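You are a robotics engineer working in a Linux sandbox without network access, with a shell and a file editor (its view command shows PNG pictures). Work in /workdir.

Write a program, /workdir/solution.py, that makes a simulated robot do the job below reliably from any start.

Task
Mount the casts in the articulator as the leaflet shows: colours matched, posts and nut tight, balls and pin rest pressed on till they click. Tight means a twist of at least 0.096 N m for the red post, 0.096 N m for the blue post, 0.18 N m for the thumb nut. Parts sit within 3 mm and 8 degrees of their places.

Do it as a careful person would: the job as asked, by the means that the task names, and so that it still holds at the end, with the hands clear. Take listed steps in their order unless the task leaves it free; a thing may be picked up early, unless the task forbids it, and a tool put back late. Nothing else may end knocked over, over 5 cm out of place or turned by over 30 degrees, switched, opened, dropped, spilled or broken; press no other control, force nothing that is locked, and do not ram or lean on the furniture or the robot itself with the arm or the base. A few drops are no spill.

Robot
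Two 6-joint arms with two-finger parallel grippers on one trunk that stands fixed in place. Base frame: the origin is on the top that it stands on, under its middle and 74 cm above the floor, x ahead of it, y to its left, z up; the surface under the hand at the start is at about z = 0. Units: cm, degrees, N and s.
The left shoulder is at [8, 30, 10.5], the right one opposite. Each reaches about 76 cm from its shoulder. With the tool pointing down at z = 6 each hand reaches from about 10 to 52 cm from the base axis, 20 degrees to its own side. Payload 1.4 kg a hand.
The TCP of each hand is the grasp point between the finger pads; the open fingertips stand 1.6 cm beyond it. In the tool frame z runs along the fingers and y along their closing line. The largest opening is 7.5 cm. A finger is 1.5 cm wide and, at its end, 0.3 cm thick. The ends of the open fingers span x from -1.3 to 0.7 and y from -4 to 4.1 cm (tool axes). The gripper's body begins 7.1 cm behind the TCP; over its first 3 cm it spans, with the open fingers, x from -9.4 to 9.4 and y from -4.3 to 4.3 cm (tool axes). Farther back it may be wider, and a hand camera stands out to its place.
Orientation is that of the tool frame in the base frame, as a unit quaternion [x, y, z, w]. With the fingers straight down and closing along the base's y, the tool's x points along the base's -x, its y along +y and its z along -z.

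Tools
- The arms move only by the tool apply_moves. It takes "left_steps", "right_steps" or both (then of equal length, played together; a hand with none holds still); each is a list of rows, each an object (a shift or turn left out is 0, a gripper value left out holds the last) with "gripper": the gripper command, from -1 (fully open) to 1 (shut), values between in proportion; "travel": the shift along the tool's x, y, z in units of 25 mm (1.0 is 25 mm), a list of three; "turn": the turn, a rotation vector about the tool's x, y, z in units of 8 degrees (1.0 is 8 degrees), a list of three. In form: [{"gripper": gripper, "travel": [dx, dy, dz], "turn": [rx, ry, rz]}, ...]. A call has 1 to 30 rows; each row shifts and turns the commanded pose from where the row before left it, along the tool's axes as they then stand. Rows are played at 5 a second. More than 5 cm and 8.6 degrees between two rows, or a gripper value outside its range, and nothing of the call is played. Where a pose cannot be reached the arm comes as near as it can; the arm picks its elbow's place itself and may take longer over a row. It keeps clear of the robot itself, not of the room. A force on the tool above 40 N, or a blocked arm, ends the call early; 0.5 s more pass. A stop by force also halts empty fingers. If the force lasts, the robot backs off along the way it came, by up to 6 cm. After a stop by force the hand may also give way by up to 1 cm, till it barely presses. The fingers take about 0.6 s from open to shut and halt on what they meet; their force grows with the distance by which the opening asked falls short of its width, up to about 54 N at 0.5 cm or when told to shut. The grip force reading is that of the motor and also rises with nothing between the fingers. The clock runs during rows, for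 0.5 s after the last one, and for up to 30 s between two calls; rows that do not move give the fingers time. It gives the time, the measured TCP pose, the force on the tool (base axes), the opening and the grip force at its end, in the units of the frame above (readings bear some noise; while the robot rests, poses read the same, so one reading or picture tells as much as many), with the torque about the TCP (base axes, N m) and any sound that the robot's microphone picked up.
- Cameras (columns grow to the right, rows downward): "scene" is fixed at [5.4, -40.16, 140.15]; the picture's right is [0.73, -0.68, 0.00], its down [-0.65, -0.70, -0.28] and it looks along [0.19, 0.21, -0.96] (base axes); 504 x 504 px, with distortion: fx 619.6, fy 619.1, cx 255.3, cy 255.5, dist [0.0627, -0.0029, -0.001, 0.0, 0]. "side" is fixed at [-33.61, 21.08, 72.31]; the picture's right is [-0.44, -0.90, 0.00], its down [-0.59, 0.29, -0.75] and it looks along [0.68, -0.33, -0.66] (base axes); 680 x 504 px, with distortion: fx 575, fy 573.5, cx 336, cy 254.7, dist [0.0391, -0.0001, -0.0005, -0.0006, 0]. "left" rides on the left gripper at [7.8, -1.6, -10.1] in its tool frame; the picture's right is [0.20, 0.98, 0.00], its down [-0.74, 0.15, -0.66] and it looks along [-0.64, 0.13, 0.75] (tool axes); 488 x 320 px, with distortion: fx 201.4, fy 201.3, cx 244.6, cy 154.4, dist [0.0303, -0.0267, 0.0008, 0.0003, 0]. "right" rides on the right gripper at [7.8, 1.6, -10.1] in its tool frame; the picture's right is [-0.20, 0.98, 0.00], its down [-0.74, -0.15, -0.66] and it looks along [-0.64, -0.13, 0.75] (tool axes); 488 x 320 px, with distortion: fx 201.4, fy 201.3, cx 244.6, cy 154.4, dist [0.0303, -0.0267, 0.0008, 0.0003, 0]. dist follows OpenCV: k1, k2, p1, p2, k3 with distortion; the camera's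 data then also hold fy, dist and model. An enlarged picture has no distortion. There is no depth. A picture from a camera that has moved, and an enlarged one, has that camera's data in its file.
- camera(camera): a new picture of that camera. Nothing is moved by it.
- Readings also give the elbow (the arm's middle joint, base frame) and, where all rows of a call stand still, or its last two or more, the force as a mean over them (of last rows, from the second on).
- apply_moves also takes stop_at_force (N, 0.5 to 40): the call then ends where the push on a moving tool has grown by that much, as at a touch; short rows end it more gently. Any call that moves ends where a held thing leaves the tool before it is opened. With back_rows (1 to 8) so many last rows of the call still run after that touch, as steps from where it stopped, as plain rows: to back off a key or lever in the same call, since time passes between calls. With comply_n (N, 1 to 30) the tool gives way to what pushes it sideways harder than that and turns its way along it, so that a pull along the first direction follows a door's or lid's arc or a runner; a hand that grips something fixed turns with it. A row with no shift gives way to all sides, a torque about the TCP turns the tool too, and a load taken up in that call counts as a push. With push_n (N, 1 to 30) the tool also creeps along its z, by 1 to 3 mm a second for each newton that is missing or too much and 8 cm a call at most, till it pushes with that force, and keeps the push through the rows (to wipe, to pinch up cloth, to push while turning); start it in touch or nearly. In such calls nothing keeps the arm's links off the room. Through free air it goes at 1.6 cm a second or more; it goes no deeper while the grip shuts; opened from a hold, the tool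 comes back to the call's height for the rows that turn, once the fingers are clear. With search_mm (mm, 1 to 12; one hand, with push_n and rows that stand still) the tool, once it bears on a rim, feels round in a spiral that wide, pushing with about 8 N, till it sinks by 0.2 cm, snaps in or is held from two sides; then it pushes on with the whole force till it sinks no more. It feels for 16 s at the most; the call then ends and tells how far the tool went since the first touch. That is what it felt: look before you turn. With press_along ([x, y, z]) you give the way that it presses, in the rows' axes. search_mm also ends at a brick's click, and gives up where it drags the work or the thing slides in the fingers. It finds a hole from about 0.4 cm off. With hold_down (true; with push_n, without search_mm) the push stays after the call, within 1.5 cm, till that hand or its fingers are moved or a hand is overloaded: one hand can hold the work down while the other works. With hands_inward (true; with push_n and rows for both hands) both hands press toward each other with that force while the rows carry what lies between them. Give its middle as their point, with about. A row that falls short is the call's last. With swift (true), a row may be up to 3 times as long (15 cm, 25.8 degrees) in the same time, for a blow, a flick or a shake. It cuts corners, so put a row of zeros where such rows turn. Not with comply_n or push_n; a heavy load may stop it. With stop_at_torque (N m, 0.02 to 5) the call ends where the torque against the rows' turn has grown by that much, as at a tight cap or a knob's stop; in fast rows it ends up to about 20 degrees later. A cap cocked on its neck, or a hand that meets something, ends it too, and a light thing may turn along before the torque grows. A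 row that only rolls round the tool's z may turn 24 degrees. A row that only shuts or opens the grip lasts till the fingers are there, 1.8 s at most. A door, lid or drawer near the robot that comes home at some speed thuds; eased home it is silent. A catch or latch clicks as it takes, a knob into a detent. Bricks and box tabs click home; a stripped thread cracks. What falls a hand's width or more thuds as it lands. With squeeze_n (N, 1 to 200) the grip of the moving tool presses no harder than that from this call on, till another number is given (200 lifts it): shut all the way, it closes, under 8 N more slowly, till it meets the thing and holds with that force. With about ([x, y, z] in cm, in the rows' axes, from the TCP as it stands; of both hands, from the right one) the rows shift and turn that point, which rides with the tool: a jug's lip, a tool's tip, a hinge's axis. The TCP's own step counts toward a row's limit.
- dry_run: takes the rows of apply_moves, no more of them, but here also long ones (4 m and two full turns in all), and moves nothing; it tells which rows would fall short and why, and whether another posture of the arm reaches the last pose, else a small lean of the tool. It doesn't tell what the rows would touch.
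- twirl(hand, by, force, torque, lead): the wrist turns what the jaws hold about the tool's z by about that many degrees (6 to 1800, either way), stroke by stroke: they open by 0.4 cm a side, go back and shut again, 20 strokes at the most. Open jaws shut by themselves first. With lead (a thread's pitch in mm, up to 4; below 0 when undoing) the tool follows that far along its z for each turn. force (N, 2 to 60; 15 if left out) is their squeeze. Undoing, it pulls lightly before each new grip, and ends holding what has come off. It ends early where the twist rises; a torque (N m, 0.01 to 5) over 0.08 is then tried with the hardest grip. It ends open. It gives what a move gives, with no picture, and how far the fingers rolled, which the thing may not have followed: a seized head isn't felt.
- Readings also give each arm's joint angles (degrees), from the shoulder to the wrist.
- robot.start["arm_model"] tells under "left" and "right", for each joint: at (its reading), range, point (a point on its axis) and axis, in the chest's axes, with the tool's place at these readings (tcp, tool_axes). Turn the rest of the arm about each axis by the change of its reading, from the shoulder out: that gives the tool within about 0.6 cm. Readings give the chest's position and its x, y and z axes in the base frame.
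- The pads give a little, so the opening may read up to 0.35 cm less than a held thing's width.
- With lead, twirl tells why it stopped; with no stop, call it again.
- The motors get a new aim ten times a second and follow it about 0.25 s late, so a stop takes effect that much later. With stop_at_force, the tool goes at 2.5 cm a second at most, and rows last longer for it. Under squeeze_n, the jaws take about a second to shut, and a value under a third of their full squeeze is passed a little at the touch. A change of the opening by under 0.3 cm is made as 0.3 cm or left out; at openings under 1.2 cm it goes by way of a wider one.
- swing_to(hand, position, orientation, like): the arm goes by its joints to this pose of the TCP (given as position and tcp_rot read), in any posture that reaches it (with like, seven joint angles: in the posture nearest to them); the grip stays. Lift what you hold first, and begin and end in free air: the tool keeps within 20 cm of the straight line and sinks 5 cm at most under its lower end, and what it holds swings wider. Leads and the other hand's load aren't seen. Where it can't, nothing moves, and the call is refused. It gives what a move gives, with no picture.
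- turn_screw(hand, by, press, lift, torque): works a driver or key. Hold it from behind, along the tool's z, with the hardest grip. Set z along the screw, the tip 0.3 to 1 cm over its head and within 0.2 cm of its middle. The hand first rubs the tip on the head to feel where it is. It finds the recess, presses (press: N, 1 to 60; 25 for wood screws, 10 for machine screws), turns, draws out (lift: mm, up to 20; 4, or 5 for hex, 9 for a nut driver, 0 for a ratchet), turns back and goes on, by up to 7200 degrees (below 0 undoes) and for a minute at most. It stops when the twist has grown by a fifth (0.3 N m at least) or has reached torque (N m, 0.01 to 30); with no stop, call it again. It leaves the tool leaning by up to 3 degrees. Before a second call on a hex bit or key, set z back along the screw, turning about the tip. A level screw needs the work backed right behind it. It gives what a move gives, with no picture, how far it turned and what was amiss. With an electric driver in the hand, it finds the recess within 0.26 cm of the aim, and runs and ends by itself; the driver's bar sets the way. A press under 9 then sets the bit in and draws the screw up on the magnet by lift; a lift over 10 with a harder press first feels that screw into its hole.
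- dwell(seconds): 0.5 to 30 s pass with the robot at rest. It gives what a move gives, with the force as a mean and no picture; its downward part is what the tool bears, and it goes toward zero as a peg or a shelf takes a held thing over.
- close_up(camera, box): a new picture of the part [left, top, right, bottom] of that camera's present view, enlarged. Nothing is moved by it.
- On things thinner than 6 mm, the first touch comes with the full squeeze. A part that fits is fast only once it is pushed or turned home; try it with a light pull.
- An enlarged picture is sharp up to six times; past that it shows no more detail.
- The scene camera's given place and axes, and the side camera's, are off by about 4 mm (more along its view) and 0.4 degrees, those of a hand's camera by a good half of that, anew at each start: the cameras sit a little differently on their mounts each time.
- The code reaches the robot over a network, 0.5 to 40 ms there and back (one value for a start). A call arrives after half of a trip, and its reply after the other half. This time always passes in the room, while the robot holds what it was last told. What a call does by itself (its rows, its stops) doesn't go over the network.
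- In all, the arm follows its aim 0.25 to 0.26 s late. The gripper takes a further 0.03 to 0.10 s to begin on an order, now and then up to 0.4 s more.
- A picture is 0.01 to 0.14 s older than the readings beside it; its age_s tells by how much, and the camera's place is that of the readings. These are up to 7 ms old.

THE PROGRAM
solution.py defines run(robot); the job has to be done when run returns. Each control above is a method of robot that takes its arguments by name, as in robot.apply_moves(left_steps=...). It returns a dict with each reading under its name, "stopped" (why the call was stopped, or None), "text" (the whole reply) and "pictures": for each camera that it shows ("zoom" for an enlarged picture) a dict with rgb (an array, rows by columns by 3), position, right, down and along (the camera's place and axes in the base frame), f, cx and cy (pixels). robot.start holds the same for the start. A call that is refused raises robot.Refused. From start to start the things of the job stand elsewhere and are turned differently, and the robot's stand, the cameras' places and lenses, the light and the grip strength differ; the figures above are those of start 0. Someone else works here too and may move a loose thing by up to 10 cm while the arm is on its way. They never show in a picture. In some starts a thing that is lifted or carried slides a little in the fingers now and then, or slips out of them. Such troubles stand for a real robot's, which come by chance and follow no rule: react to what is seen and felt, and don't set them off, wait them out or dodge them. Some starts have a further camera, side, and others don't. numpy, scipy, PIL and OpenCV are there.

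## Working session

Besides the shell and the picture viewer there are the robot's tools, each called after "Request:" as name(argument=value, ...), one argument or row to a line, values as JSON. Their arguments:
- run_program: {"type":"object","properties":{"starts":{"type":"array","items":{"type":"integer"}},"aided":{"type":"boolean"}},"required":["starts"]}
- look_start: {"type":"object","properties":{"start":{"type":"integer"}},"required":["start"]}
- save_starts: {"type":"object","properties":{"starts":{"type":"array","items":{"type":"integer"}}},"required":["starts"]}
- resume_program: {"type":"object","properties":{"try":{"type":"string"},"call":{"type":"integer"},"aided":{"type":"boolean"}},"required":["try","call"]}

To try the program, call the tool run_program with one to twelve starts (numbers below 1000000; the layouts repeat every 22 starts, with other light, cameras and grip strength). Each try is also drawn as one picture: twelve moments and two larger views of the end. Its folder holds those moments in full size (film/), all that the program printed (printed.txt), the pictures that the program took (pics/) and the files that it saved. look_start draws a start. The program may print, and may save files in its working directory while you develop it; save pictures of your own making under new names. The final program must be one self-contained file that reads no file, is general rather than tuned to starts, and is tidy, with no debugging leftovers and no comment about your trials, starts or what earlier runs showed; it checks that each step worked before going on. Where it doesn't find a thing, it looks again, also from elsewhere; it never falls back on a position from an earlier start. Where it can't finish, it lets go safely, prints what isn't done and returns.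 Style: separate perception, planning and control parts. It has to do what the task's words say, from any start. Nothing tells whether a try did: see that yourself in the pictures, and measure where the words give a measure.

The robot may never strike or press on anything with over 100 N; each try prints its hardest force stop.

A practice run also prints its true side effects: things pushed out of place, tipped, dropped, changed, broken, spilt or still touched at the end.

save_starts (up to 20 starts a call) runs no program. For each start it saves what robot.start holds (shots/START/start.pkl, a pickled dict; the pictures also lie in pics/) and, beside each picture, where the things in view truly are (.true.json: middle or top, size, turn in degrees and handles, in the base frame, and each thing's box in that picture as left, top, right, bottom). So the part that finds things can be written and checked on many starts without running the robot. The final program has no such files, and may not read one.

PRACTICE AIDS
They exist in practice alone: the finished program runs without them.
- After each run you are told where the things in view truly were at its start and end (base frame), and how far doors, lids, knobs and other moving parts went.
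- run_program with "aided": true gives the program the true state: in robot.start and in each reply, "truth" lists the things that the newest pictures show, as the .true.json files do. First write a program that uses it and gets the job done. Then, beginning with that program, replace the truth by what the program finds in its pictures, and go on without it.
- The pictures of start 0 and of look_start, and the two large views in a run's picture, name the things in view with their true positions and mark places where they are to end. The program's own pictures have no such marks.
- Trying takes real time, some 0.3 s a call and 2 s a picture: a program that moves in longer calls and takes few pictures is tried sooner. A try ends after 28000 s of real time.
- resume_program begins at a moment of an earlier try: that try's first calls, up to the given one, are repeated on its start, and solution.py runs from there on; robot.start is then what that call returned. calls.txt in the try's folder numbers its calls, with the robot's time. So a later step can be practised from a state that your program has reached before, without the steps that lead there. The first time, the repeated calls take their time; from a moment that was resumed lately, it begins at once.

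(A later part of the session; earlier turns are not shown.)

```bash
cd /workdir; wc -l src/*.py; ls runs | tail -12; df -h /workdir | tail -1
```

```text
   118 src/a_geometry.py
   198 src/b_shapes.py
    99 src/b_things.py
   210 src/c_belief.py
   208 src/c_vision.py
   141 src/c_weyes.py
   281 src/c_xfinder.py
    92 src/d_kinematics.py
   165 src/e_room.py
   434 src/f_planner.py
    45 src/f_steps.py
   166 src/g_arm.py
   513 src/h_skills.py
   129 src/i_job.py
  2799 total
032_start0
033_start0
033_start9
034_start3
035_start0
035_start1
035_start16
035_start2
035_start3
035_start4
035_start5
035_start9
/dev/vda        252G  9.1G   73G  12% /
```

```bash
cd /workdir; cat src/i_job.py
```

```text
# ======================================================================================
# The job
# ======================================================================================

ATTEMPTS = 7


class Job:
    """Goes through the leaflet's steps, and gets over what goes wrong in each."""

    def __init__(self, robot):
        self.bench = Bench(robot)
        self.belief, self.placed, self.done = self.bench.belief, set(), []

    def survey(self):
        bench = self.bench
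        lost = bench.finder.search("scene", [name for name in SHAPES if name not in IN_BOARD])
        for arm in bench.arms.values():
            bench.park(arm, PARKINGS[0])
        bench.find(lost)

    def get_ready(self):
        """Measure the errors of both arms, and slide the base a little if a stud is too near an arm's foot."""
        bench = self.bench
        for side in sorted(set(SIDES) - bench.calibrated, reverse=True):
            bench.use(side)
        leg = None if self.placed or bench.base_slid or self.belief.root(STEPS[0].name) else bench.planner.room_for_posts()
        if leg:
            bench.slide_base(leg)

    def keep_track(self):
        """Find again whatever has been moved or lost."""
        loose = [n for n in SHAPES if self.belief.frames[n].parent is None]
        known = self.belief.known(loose)
        lost = self.bench.finder.gone(known) + [n for n in loose if n not in known and n not in SCENERY]
        if lost:
            self.bench.find(lost)

    def attempt(self, step):
        bench = self.bench
        self.keep_track()
        self.get_ready()
        if step.name not in self.placed:
            if self.belief.root(step.name) is None:
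                bench.fetch(step)
            bench.place(step)
            self.placed.add(step.name)
        if step.turns:
            (Screwing if step.onto[0] == "base" else StackScrewing)(bench, step).run()
        if step.pressed:
            bench.press(step)

    def recover(self, step, trouble, regrip):
        """Get the hand clear, find out where the part is, and put it down if it needs a new grip."""
        bench, name = self.bench, step.name
        arm = bench.arms[bench.planner.working or "left"]
        arm.call("dwell", seconds=0.5)
        held = self.belief.root(name) == arm.side
        aside, height, _ = bench.astray(step)
        if held and arm.opening > bench.leg.grip.width - 0.7:
            bench.rise(arm, max(step.entry + 1 - height, 1) if aside < 1.5 else 1)
            if regrip or not bench.leg.last:
                self.put_away(name)
        else:
            arm.fingers(min(max(arm.opening, 1) + 1.3, FULL_OPENING))
            bench.rise(arm, 3)
            if held:
                self.find_dropped(step, arm, aside < 0.6)
        if isinstance(trouble, Unseen):
            self.relocate(trouble.name)

    def put_away(self, name):
        bench = self.bench
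        legs = bench.planner.put_away(bench.leg.side, name, bench.leg.grip)
        if legs:
            bench.leave(name, legs[0])

    def find_dropped(self, step, arm, over_seat):
        """A part that slipped out right over its seat may have gone on by itself."""
        bench, name = self.bench, step.name
        if over_seat:
            self.belief.put(name, "base", pose(np.add(step.seat, step.rest * Z)), spread((0.2, 0.2, 0.3), 3))
            bench.check_seated(arm, step)
            self.placed.add(name)
        else:
            self.belief.lose(name)

    def relocate(self, name):
        """Search for a thing; one that stood in the board may have been moved with that."""
        self.placed.discard(name)
        if self.belief.frames[name].parent == "board":
            self.bench.find(["board"])
            if self.bench.eyes.look("scene", [name])[name].match > 0.35:
                return
        self.bench.find([name])

    def do(self, step):
        trouble = None
        for attempt in range(ATTEMPTS):
            self.bench.planner.restless = 0.7 * max(attempt - 1, 0)
            try:
                if trouble:
                    self.recover(step, trouble, regrip=attempt % 2 == 0)
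                self.attempt(step)
                self.done.append(step.name)
                return
            except Trouble as new:
                trouble = new
        with contextlib.suppress(Trouble):
            self.recover(step, Trouble(), regrip=True)
        raise trouble

    def withdraw(self):
        for arm in self.bench.arms.values():
            with contextlib.suppress(Trouble):
                self.bench.park(arm, PARKINGS[0])


def run(robot):
    job = Job(robot)
    try:
        job.survey()
        for step in STEPS:
            job.do(step)
    except Trouble as trouble:
        print(f"Stopped: {trouble}. Not done: {', '.join(step.name for step in STEPS if step.name not in job.done)}.")
    job.withdraw()
```

```bash
cd /workdir; cat src/h_skills.py | head -300
```

```text
# ======================================================================================
# Control: taking, placing, screwing and pressing
# ======================================================================================

PITCH, HARDEST = 0.1, 200
WRIST_FRICTION = 0.08
STACK = "lower cast", "wax bite", "upper cast", "orange plate"
LOOKOUT_SPOTS = np.array([(20, 8), (38, 10), (30, 32), (8, 10), (55, 15), (55, 40), (25, 52), (-2, 14)], float)
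TIP = (-0.25, 0, 1.6)
PECKS = 16


class Hunt:
    """Where a part goes on, counted from where it seems to; each miss makes a spot less likely."""
    SPOTS = level(grid_of([(-0.45, -0.45), (0.46, 0.46)], 0.03), 0)

    def __init__(self):
        self.odds = self.near(np.zeros(3), 0.12)

    def near(self, spots, width=0.06):
        return np.exp(-(norm(self.SPOTS - spots) / width) ** 2 / 2)

    def best(self):
        return self.SPOTS[(self.near(self.SPOTS[:, None]) @ self.odds).argmax()]

    def missed(self, spot):
        self.odds *= 1 - 0.9 * self.near(spot)


class Bench:
    """The robot at its table, with the skills that the job is made of."""

    def __init__(self, robot):
        self.belief = Belief()
        for side in SIDES:
            chain = Chain(robot.start["arm_model"][side], np.array(robot.start["chest position"]))
            self.belief.add_hand(side, chain, robot.start)
        self.eyes = Eyes(robot, self.belief)
        self.finder = Finder(self.belief, self.eyes)
        self.planner = Planner(self.belief, self.eyes)
        self.arms = {side: Arm(robot, side, self.belief, self.eyes) for side in SIDES}
        self.calibrated, self.turned, self.leg, self.base_slid = set(), {}, None, False

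    def go(self, arm, joints, opening=None):
        if joints is None:
            raise Trouble(f"the {arm.side} arm does not reach there")
        arm.travel(self.planner.route(arm.side, joints, max(arm.opening, opening or 0)), opening)
        for name in self.planner.held(arm.side):
            self.loosen_in_hand(name, (0.02, 0.005, 0.02), (0.1, 0.5, 0.1))

    def go_over(self, arm, T, height, opening=None):
        """Go to well over a pose, and at least to a little over this height above it."""
        self.go(arm, self.planner.over(arm.side, T, height + np.array([2.5, 1.5, 0.8]), opening or arm.opening), opening)

    def park(self, arm, posture):
        if norm(arm.hand.joints - posture) > 5 * DEG:
            self.go(arm, posture)

    def use(self, side):
        """Get one arm ready for work: the other one out of its way, and its own errors measured."""
        arm = self.arms[side]
        self.park(self.arms[SIDES[side == "left"]], self.planner.parking)
        self.planner.working = side
        if side not in self.calibrated and self.belief.known(["base"]):
            self.calibrate(arm)
        return arm

    def calibrate(self, arm):
        for roll in (0, 60, -60):
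            joints = self.planner.viewpoint(arm.side, point(self.belief.pose("base"), SHAPES["base"].centre), roll)
            if joints is not None:
                self.go(arm, joints, FULL_OPENING)
                if not self.eyes.look(arm.side, ["base"])["base"].good and not roll:
                    raise Unseen("base")
        self.calibrated.add(arm.side)

    def lookouts(self):
        """Move the arms from one posture to the next; yields the camera that each one gives a new view."""
        yield "scene"
        if self.planner.working:
            yield self.planner.working
        for swings in ((0, 0), (-30, -30), (45, -30), (-30, 45)):
            for swing, side in sorted(zip(swings, SIDES)):
                with contextlib.suppress(Trouble):
                    self.park(self.arms[side], PARKINGS[0] + np.eye(6)[0] * swing * DEG)
            yield "scene"
        for side in SIDES:
            for x, y in LOOKOUT_SPOTS * (1, 1 if side == "left" else -1):
                with contextlib.suppress(Trouble):
                    self.go(self.use(side), self.planner.viewpoint(side, np.array([x, y, 0.0]), 0, 18))
                    yield side

    def find(self, names):
        """Search for things till all are found but for mere scenery."""
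        for name in names:
            self.belief.lose(name)
        for camera in self.lookouts():
            names = self.finder.search(camera, names)
            if not set(names) - set(SCENERY[1:]):
                return
        if set(names) - set(SCENERY):
            raise Trouble(f"not found: {', '.join(names)}")

    def loosen_in_hand(self, name, shift, turn):
        """Allow for a slide of a held part, given along the tool's axes."""
        back = adjoint(inverse(self.belief.frames[name].pose))
        self.belief.loosen(name, back @ spread(shift, turn) @ back.T)

    def sight(self, arm, name):
        """Look at a part that is to be taken; where it does not plainly match, search the hand's whole view for it."""
        fit, T = self.eyes.look(arm.side, [name])[name], self.belief.pose(name)
        if fit.match < SURE_MATCH and self.belief.frames[name].parent is None:
            if self.finder.search(arm.side, [name]):
                self.rest_on_table(name, T, T)
                fit = self.eyes.look(arm.side, [name])[name]
            elif min(norm(self.belief.pose(name)[:3, 3] - T[:3, 3]) + 5 * gap(self.belief.pose(name), T @ turn)[1] for turn in alike(name, T)) > 2:
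                raise Trouble(f"the {name} lies otherwise than was thought")
            else:
                return
        if not fit.good:
            raise Unseen(name)

    def reach_for(self, arm, name, grip, lift):
        """Bring the open fingers around a part, looking at it on the way."""
        def aim(height=0.0):
            return shifted(grip.on(self.belief.pose(name)), height * Z)

        over = self.corners(name)[:, 2].max() - carry(aim(), PAD)[:, 2].min()
        above = self.planner.eased(arm.side, aim(over + 2.5))
        aside = None if above is None else self.planner.aside(arm.side, above, grip.opening)
        if aside is not None:
            self.go(arm, aside, grip.opening)
            self.eyes.look(arm.side, [name])
        self.go_over(arm, aim(), over, grip.opening)
        self.sight(arm, name)
        arm.glide(aim(max(min(lift, over + 0.4), 0.6)), 1.5)
        self.eyes.look(arm.side, [name])
        arm.settle(aim(), within=(0.12, 0.1))
        self.eyes.look(arm.side, [name])
        arm.settle(aim(), within=(0.15, 0.12))

    def take(self, arm, step, grip):
        name = step.name
        lift = step.lift if self.belief.frames[name].parent else 1.5
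        if self.belief.frames[name].parent == "base":
            lift = step.entry + 0.7
        self.reach_for(arm, name, grip, lift)
        arm.fingers(0, squeeze_n=step.squeeze)
        if abs(arm.opening - grip.width) > grip.spare / 2:
            raise Trouble(f"the fingers missed the {name}")
        self.belief.hang(name, arm.side)
        self.loosen_in_hand(name, (0.04, 0.15, 0.03), (1.5, 0.7, 3.0))
        if grip.skew:
            self.belief.put(name, arm.side, inverse(grip.pose), spread(0.1, abs(grip.skew) / DEG / 3))
        arm.glide(shifted(arm.pose, lift * Z))
        self.eyes.look(arm.side, [name])

    def tool_for(self, name, T):
        """Where the hand has to be for the part that it holds to be at T."""
        return T @ inverse(self.belief.frames[name].pose)

    def watch(self, arm, name, onto, wide=False):
        """Look at a held part and at what it goes onto."""
        foot = self.belief.pose(name)[:3, 3]
        around = foot + level(circle(10.0 if wide else 3.0), -min(foot[2], 5.0 if wide else 1.5))
        return self.eyes.look(arm.side, [name, *onto], np.vstack([self.corners(name), around]))

    def watch_base(self, arm, step):
        """Take a wide look at a held part over its seat, and make sure that the articulator is still there."""
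        fits = self.watch(arm, step.name, step.onto, wide=True)
        in_view = [fits[name] for name in self.finder.family("base") if name in fits and fits[name].length > 5]
        if in_view and not any(fit.good for fit in in_view):
            raise Unseen("base")

    def corners(self, name):
        return carry(self.belief.pose(name), SHAPES[name].corners)

    def hold_at(self, arm, name, T, within=0.06, tries=3):
        arm.settle(self.tool_for(name, T), self.belief.frames[name].pose[:3, 3], (within, 0.15), tries)

    def line_up(self, arm, name, onto, goal, height):
        """Hold a part that high over its goal, till the cameras agree."""
        for attempt in range(4):
            self.hold_at(arm, name, shifted(goal(), height * Z))
            self.watch(arm, name, onto)
            if attempt == 0:
                self.eyes.look("scene", [name, *onto], np.vstack([self.corners(name), self.corners("base")]))
            miss = step_of(inverse(goal()) @ self.belief.pose(name))
            if norm(miss[:2]) < 0.08 and norm(miss[3:]) < 1.2 * DEG:
                return

    def height(self, name, goal):
        return self.belief.pose(name)[2, 3] - goal()[2, 3]

    def sink(self, arm, step, goal, aside):
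        """Lower a part under a light push till it stops; returns its height then."""
        name, stalls = step.name, 0
        height = self.height(name, goal)
        while height > step.rest + 0.1:
            inside = height < step.entry - 0.3
            here = (self.belief.pose(name)[:3, 3] - goal()[:3, 3]) * (1, 1, 0)
            stride = (0.5 if stalls else 1.5) if inside else max(height - step.entry, 0) + 0.5
            target = (here / 2 if inside else aside) + max(height - stride, step.rest - 0.3) * Z
            arm.glide(self.tool_for(name, shifted(goal(), target)), 0.3, learn=False)
            self.loosen_in_hand(name, 0.02, 0.5)
            self.watch(arm, name, step.onto)
            before, height = height, self.height(name, goal)
            stalls = stalls + 1 if height > before - 0.1 else 0
            held_up = height > target[2] + 0.3 and abs(height - step.entry) < 0.2
            if held_up or stalls > (2 if inside and height > step.rest + step.falls else 0):
                break
        return height

    def lower(self, arm, step, goal):
        """Line a held part up over its goal and lower it; where it lands on a rim, try around that spot."""
        name = step.name
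        self.go_over(arm, self.tool_for(name, goal()), step.entry)
        self.watch_base(arm, step)
        arm.glide(self.tool_for(name, shifted(goal(), (step.entry + 0.7) * Z)))
        self.watch_base(arm, step)
        hunt = Hunt()
        for _ in range(PECKS):
            aside = hunt.best()
            self.line_up(arm, name, step.onto, lambda: shifted(goal(), aside), step.entry + 0.3)
            height = self.sink(arm, step, goal, aside)
            if height < step.rest + step.falls:
                return
            hunt.missed((self.belief.pose(name)[:3, 3] - goal()[:3, 3]) * (1, 1, 0))
            if abs(height - step.entry) < 0.3:
                self.correct_height(name, "base", step.entry - 0.05 - height)
            arm.glide(shifted(arm.pose, (step.entry + 0.4 - height) * Z), learn=False)
        raise Trouble(f"the {name} does not go on")

    def set_down(self, arm, name, T):
        """Stand or lay a held part on the table."""
        self.go_over(arm, self.tool_for(name, T), 0)
        self.watch(arm, name, ())
        self.hold_at(arm, name, shifted(T, 0.8 * Z), 0.2, 2)
        for depth in (0.1, 0.45, 0.8, 1.15):
            before = arm.pose[2, 3]
            arm.glide(self.tool_for(name, shifted(T, -depth * Z)), 0.3, learn=False)
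            if depth > 0.1 and arm.pose[2, 3] > before - 0.18:
                break
        self.correct_height(name, None, -self.height(name, lambda: T))

    def correct_height(self, name, support, by):
        """Take in that a held part, which bears on something, is so much higher than was believed."""
        T, slope = self.belief.relative(name, support)[0], np.r_[self.belief.pose(name)[2, :3], 0, 0, 0]
        self.belief.absorb([(name, support, shifted(T, by * Z), np.outer(slope, slope) / 0.1 ** 2, np.zeros(6))])

    def let_go(self, arm, name, grip, parent, T):
        """Open the fingers, so that the part comes to rest at the height and the lean of the pose T."""
        belief = self.belief
        arm.fingers(grip.opening)
        belief.hang(name, parent)
        fall = max(belief.pose(name)[2, 3] - T[2, 3], 0)
        belief.frames[name].pose = shifted(belief.frames[name].pose, -fall * Z)
        belief.loosen(name, spread((0.1, 0.1, 0.06 + fall / 2), (1.5, 1.5, 2.0 * (name not in ROUND_PARTS))))
        self.rise_off(arm, name)

    def rise_off(self, arm, name):
        self.rise(arm, self.corners(name)[:, 2].max() - carry(arm.pose, PAD)[:, 2].min() + 1.0)

    def rise(self, arm, height):
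        joints = self.planner.eased(arm.side, shifted(arm.pose, height * Z))
        arm.glide(shifted(arm.pose, height * Z) if joints is None else arm.hand.true_pose(joints))

    def seat(self, step):
        """Where a part belongs: on what it goes onto, as that truly stands."""
        base, under = self.belief.pose("base"), step.onto[0]
        foot = np.add(step.seat, step.entry * Z)
        astray = point(self.belief.pose(under) @ inverse(SEATS[under]), foot) - point(base, foot)
        if under in ROUND_PARTS:
            astray = point(self.belief.pose(under), (0, 0, foot[2] - SEATS[under][2, 3])) - point(base, foot)
        return shifted(base @ SEATS[step.name], astray * (1, 1, 0))

    def rest_on_table(self, name, T, like):
        """Believe a part to be about at T, with the height and the lean of the pose like."""
        T = pose((*T[:2, 3], like[2, 3]), rot(yaw_of(T @ inverse(like)) * Z) @ like[:3, :3])
        self.belief.put(name, None, T, spread(0.01, 0.1))
        self.belief.stir(name, 0.3, 3)

    def leave(self, name, leg):
        """Put a held part down on the table."""
        arm = self.use(leg.side)
        self.set_down(arm, name, leg.goal)
        self.let_go(arm, name, leg.grip, None, leg.goal)
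        self.rest_on_table(name, self.belief.pose(name), leg.goal)
        self.eyes.look(arm.side, [name])

    def slide_base(self, leg):
        arm = self.use(leg.side)
        self.reach_for(arm, "base", leg.grip, 1.5)
        arm.fingers(0, squeeze_n=40)
        self.belief.hang("base", arm.side)
        self.base_slid = True
        try:
            arm.settle(self.tool_for("base", shifted(leg.goal, 0.1 * Z)), within=(0.4, 0.4), tries=2, pace=0.5)
        finally:
            self.let_go(arm, "base", leg.grip, None, leg.goal)
```

```bash
cd /workdir; cat src/h_skills.py | tail -n +301; cat src/f_steps.py
```

```text
            self.rest_on_table("base", self.belief.pose("base"), leg.goal)
            self.eyes.look(arm.side, ["base"])

    def fetch(self, step):
        """Get a part into a grip in which it can go to its seat."""
        for _ in range(4):
            self.leg = leg = self.planner.next_leg(step, self.seat(step))
            self.take(self.use(leg.side), step, leg.grip)
            if leg.last:
                return
            self.leave(step.name, leg)
        raise Trouble(f"no good grip on the {step.name}")

    def place(self, step):
        """Put the held part on its seat, and make sure that it is there."""
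        name, arm = step.name, self.use(self.leg.side)
        turn = flat_pose(0, 0, yaw_of(inverse(self.seat(step)) @ self.leg.goal))
        if name not in ROUND_PARTS:
            turn = min(alike(name, np.eye(4)), key=lambda one: gap(one, turn)[1])
        self.lower(arm, step, lambda: self.seat(step) @ turn)
        self.let_go(arm, name, self.leg.grip, "base", shifted(self.seat(step), step.rest * Z))
        self.check_seated(arm, step)

    def astray(self, step):
        """How far a part is off its seat: sideways, in height and by its turn."""
        T = inverse(self.seat(step)) @ self.belief.pose(step.name)
        turns = [flat_pose(0, 0, yaw_of(T))] if step.name in ROUND_PARTS else alike(step.name, T)
        return norm(T[:2, 3]), T[2, 3], min(gap(T, turn)[1] for turn in turns)

    def views_of(self, arm, name):
        """Yields cameras that see a thing, the hand's from one side after the other."""
        yield arm.side
        yield "scene"
        for roll in (0, 60, -60):
            joints = self.planner.viewpoint(arm.side, point(self.belief.pose(name), SHAPES[name].centre), roll)
            if joints is not None:
                self.go(arm, joints)
                yield arm.side

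    def check_seated(self, arm, step):
        name, match = step.name, 0
        for camera in self.views_of(arm, name):
            fit = self.eyes.look(camera, [name, *step.onto], self.corners(name))[name]
            match = max(match, fit.match * (fit.length > 1))
            if fit.good:
                break
        if match < 0.33:
            raise Unseen(name)
        aside, height, turn = self.astray(step)
        if aside > 0.4 or height > step.rest + 0.4 or turn > 8 * DEG:
            raise Trouble(f"the {name} does not sit right")
        self.bed_in(step, step.rest)

    def bed_in(self, step, height):
        """Take in that a part stands upright over its seat, at this height."""
        T = shifted(self.seat(step), height * Z)
        T = T @ flat_pose(0, 0, yaw_of(inverse(T) @ self.belief.pose(step.name)))
        self.belief.insist(step.name, "base", inverse(self.belief.pose("base")) @ T, 0.08, (0.7, 0.7, 90))

    def press(self, step):
        """Press a part down with the fingertips, harder and harder till it clicks."""
        name = step.name
        way = self.planner.somehow(lambda: self.planner.approach(name, PRESSES[name]))
        if way is None:
            raise Trouble(f"no hand can press the {name}")
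        side, grip = way
        arm = self.use(side)

        def aim(height):
            return shifted(self.belief.pose(name) @ grip.pose, height * Z)

        self.go_over(arm, aim(0), 0, grip.opening)
        self.eyes.look(side, [name, *step.onto], self.corners(name))
        for height in (0.5, 0.3):
            arm.settle(aim(height), TIP, (0.1, 0.15), 3)
            self.eyes.look(side, [name, *step.onto], self.corners(name))
        with contextlib.suppress(Trouble):
            for force in range(0, 37, 4):
                arm.bear_down(aim(-0.2), TIP, force)
                if arm.reading.get("heard"):
                    break
        clicked = arm.reading.get("heard")
        arm.regain_aim()
        self.rise(arm, 2.5)
        if not clicked:
            raise Trouble(f"the {name} did not click")
        self.belief.loosen(name, spread((0, 0, 0.3), 0))
        self.bed_in(step, 0)


class Screwing:
    """One hand at work on a part that sits on its thread. Angles count clockwise."""

    def __init__(self, bench, step):
        self.bench, self.belief, self.step, self.name = bench, bench.belief, step, step.name
        way = bench.planner.somehow(lambda: bench.planner.sweep(self.name, self.thread(), SCREW_GRIPS[self.name]))
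        if way is None:
            raise Trouble(f"no hand can turn the {self.name}")
        side, self.grip, self.reach = way
        self.arm, self.friction = bench.use(side), WRIST_FRICTION
        bench.turned.setdefault(self.name, 0.0)

    @property
    def to_go(self):
        return self.step.turns * TURN - self.bench.turned[self.name]

    def thread(self):
        """The pose of the part, with the base's axes."""
        return pose(self.belief.pose(self.name)[:3, 3], self.belief.pose("base")[:3, :3])

    def come(self):
        grip = replace(self.grip, pose=inverse(self.belief.pose(self.name)) @ self.thread() @ self.grip.pose)
        self.bench.reach_for(self.arm, self.name, grip, 0.6)

    def clamp(self, squeeze):
        self.arm.fingers(0, squeeze_n=squeeze)
        if abs(self.arm.opening - self.grip.width) > 0.6:
            raise Unseen(self.name)

    def turn(self, start, end, sunk=-0.02, push=0.0):
        if start != end:
            angles = np.linspace(start, end, int(abs(end - start) / (8 * DEG)) + 2)
            spiral = pose(np.outer(angles * PITCH / TURN + sunk, -Z), rot(np.outer(angles, -Z)))
            self.arm.trace(self.thread() @ spiral @ self.grip.pose, push)

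    def stroke(self, start, end, squeeze=HARDEST, push=0.0):
        """Grip at one angle, turn to another, let go and return; gives the twist met."""
        bench, arm, step = self.bench, self.arm, self.step
        self.turn(0, start)
        self.clamp(squeeze)
        self.turn(start, end, 0.08 * (end > start), push)
        twist = arm.twist
        bench.turned[self.name] += end - start
        arm.fingers(self.grip.opening)
        self.turn(end, 0)
        self.belief.loosen(self.name, spread((0.02, 0.02, 0.08), (0.2, 0.2, 0)))
        self.belief.stir("base", 0.05, 0.5)
        bench.watch(arm, self.name, step.onto)
        bench.bed_in(step, step.rest * max(self.to_go / (step.turns * TURN), 0))
        arm.settle(self.thread() @ self.grip.pose, within=(0.15, 0.15), tries=2)
        return twist

    def run_down(self):
        """Turn the part to just short of its seat, and learn what twist the wrist reads by its own friction."""
        angle = self.to_go - 0.25 * TURN
        count = int(np.ceil(angle / self.reach))
        self.friction = np.median([self.stroke(0, angle / count, 20) for _ in range(count)] or [self.friction])

    def tighten(self, push=0.0):
        """Turn with the hardest grip till the twist has risen enough twice."""
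        tight = 0
        while tight < 2 and self.to_go > -3 * TURN:
            twist = self.stroke(0, min(self.reach, 50 * DEG) if tight else self.reach, push=push)
            tight += twist - self.friction > self.step.twist
        self.bench.turned[self.name] = self.step.turns * TURN
        if not tight:
            raise Trouble(f"the {self.name} does not get tight")

    def run(self):
        self.come()
        self.run_down()
        self.tighten()
        self.bench.rise_off(self.arm, self.name)


class StackScrewing(Screwing):
    """Screws the nut on, which drags the loose stack of casts round with it and shifts it in its play."""

    def stack_yaw(self):
        for name in STACK:
            self.belief.stir(name, 0.1, 5)
        names = ["upper cast", "upper arm", self.name]
        for camera in (self.arm.side, "scene"):
            if self.bench.eyes.look(camera, names, self.bench.corners("upper cast"))["upper cast"].good:
                break
        return yaw_of(self.belief.relative("upper cast", "base")[0])

    def tighten(self, push=14.0):
        """Turning the nut back drags the stack back, and a push holds it there while the nut is turned home."""
        yaw = self.stack_yaw()
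        for _ in range(3):
            for _ in range(5):
                if yaw > 0:
                    break
                self.stroke(min(45 * DEG - 6 * yaw, self.reach), 0, push=-2.0)
                yaw = self.stack_yaw()
            super().tighten(push * (yaw < 4 * DEG))
            yaw = self.stack_yaw()
            if abs(yaw) < 4.5 * DEG:
                return
            self.stroke(min(90 * DEG, self.reach), 0)
            yaw = self.stack_yaw()
        super().tighten(push)

    def off_centre(self):
        names = ["upper arm", "beam", "base", self.name]
        for name in (*STACK, "upper arm", self.name):
            self.belief.stir(name, 0.15, 1)
        for camera in self.bench.views_of(self.arm, self.name):
            self.bench.eyes.look(camera, names)
        return (self.belief.pose("upper arm") - self.belief.pose("base") @ SEATS["upper arm"])[:3, 3] * (1, 1, 0)

    def run(self):
        super().run()
        for _ in range(3):
            off = self.off_centre()
            if norm(off) < 0.12:
                return
            self.come()
            self.clamp(20)
            self.arm.settle(shifted(self.arm.pose, -off), within=(0.05, 0.2), tries=3)
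            self.arm.fingers(self.grip.opening)
            self.bench.rise_off(self.arm, self.name)
# ======================================================================================
# Planning: the leaflet's steps
# ======================================================================================


@dataclass
class Step:
    """How one part goes on. Its seat is given in the base's frame, and the heights count from there.

    The part first meets what it goes onto at the height entry, and sinks to the height rest;
    it may be let go so much higher as it falls by itself. One that is screwed goes on by so many
    turns, till it bears the twist (N m).
    """
    name: str
    seat: tuple
    onto: tuple
    entry: float
    rest: float = 0.0
    falls: float = 0.25
    lift: float = 1.5
    squeeze: float = 20.0
    pressed: bool = False
    turns: int = 0
    twist: float = 0.0


STEPS = [
    Step("blue post", (5.5, 5.8, 1.5), ("base",), 1.2, 0.42, lift=2.0, squeeze=25, turns=4, twist=0.096),
    Step("red post", (-5.5, 5.8, 1.5), ("base",), 1.2, 0.42, lift=2.0, squeeze=25, turns=4, twist=0.096),
    Step("beam", (0, 5.8, 8.3), ("base", "red post", "blue post"), 2.0, squeeze=30),
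    Step("blue ball", (5.5, 5.8, 9.3), ("blue post", "beam"), 1.0, 0.2, 0.55, squeeze=35, pressed=True),
    Step("red ball", (-5.5, 5.8, 9.3), ("red post", "beam"), 1.0, 0.2, 0.55, squeeze=35, pressed=True),
    Step("green plate", (0, 0, 1.5), ("base",), 0.6),
    Step("pin rest", (0, -6.8, 1.5), ("base",), 0.7, 0.2, pressed=True),
    Step("lower cast", (0, 0, 2.5), ("green plate",), 0.6),
    Step("wax bite", (0, 0.55, 5.8), ("lower cast",), 0.5, squeeze=4),
    Step("upper cast", (0, 0, 6.4), ("wax bite", "lower cast"), 0.7),
    Step("orange plate", (0, 0, 10.15), ("upper cast",), 0.6),
    Step("upper arm", (0, 0, 10.85), ("orange plate", "red ball", "blue ball"), 2.1, squeeze=40),
    Step("incisal pin", (0, -6.8, 2.7), ("upper arm",), 9.6, lift=3.5, squeeze=30),
    Step("thumb nut", (0, 0, 12.05), ("orange plate", "upper arm"), 1.15, 0.57, turns=6, twist=0.18),
]
SEATS = {"base": np.eye(4)} | {step.name: pose(step.seat) for step in STEPS}
```

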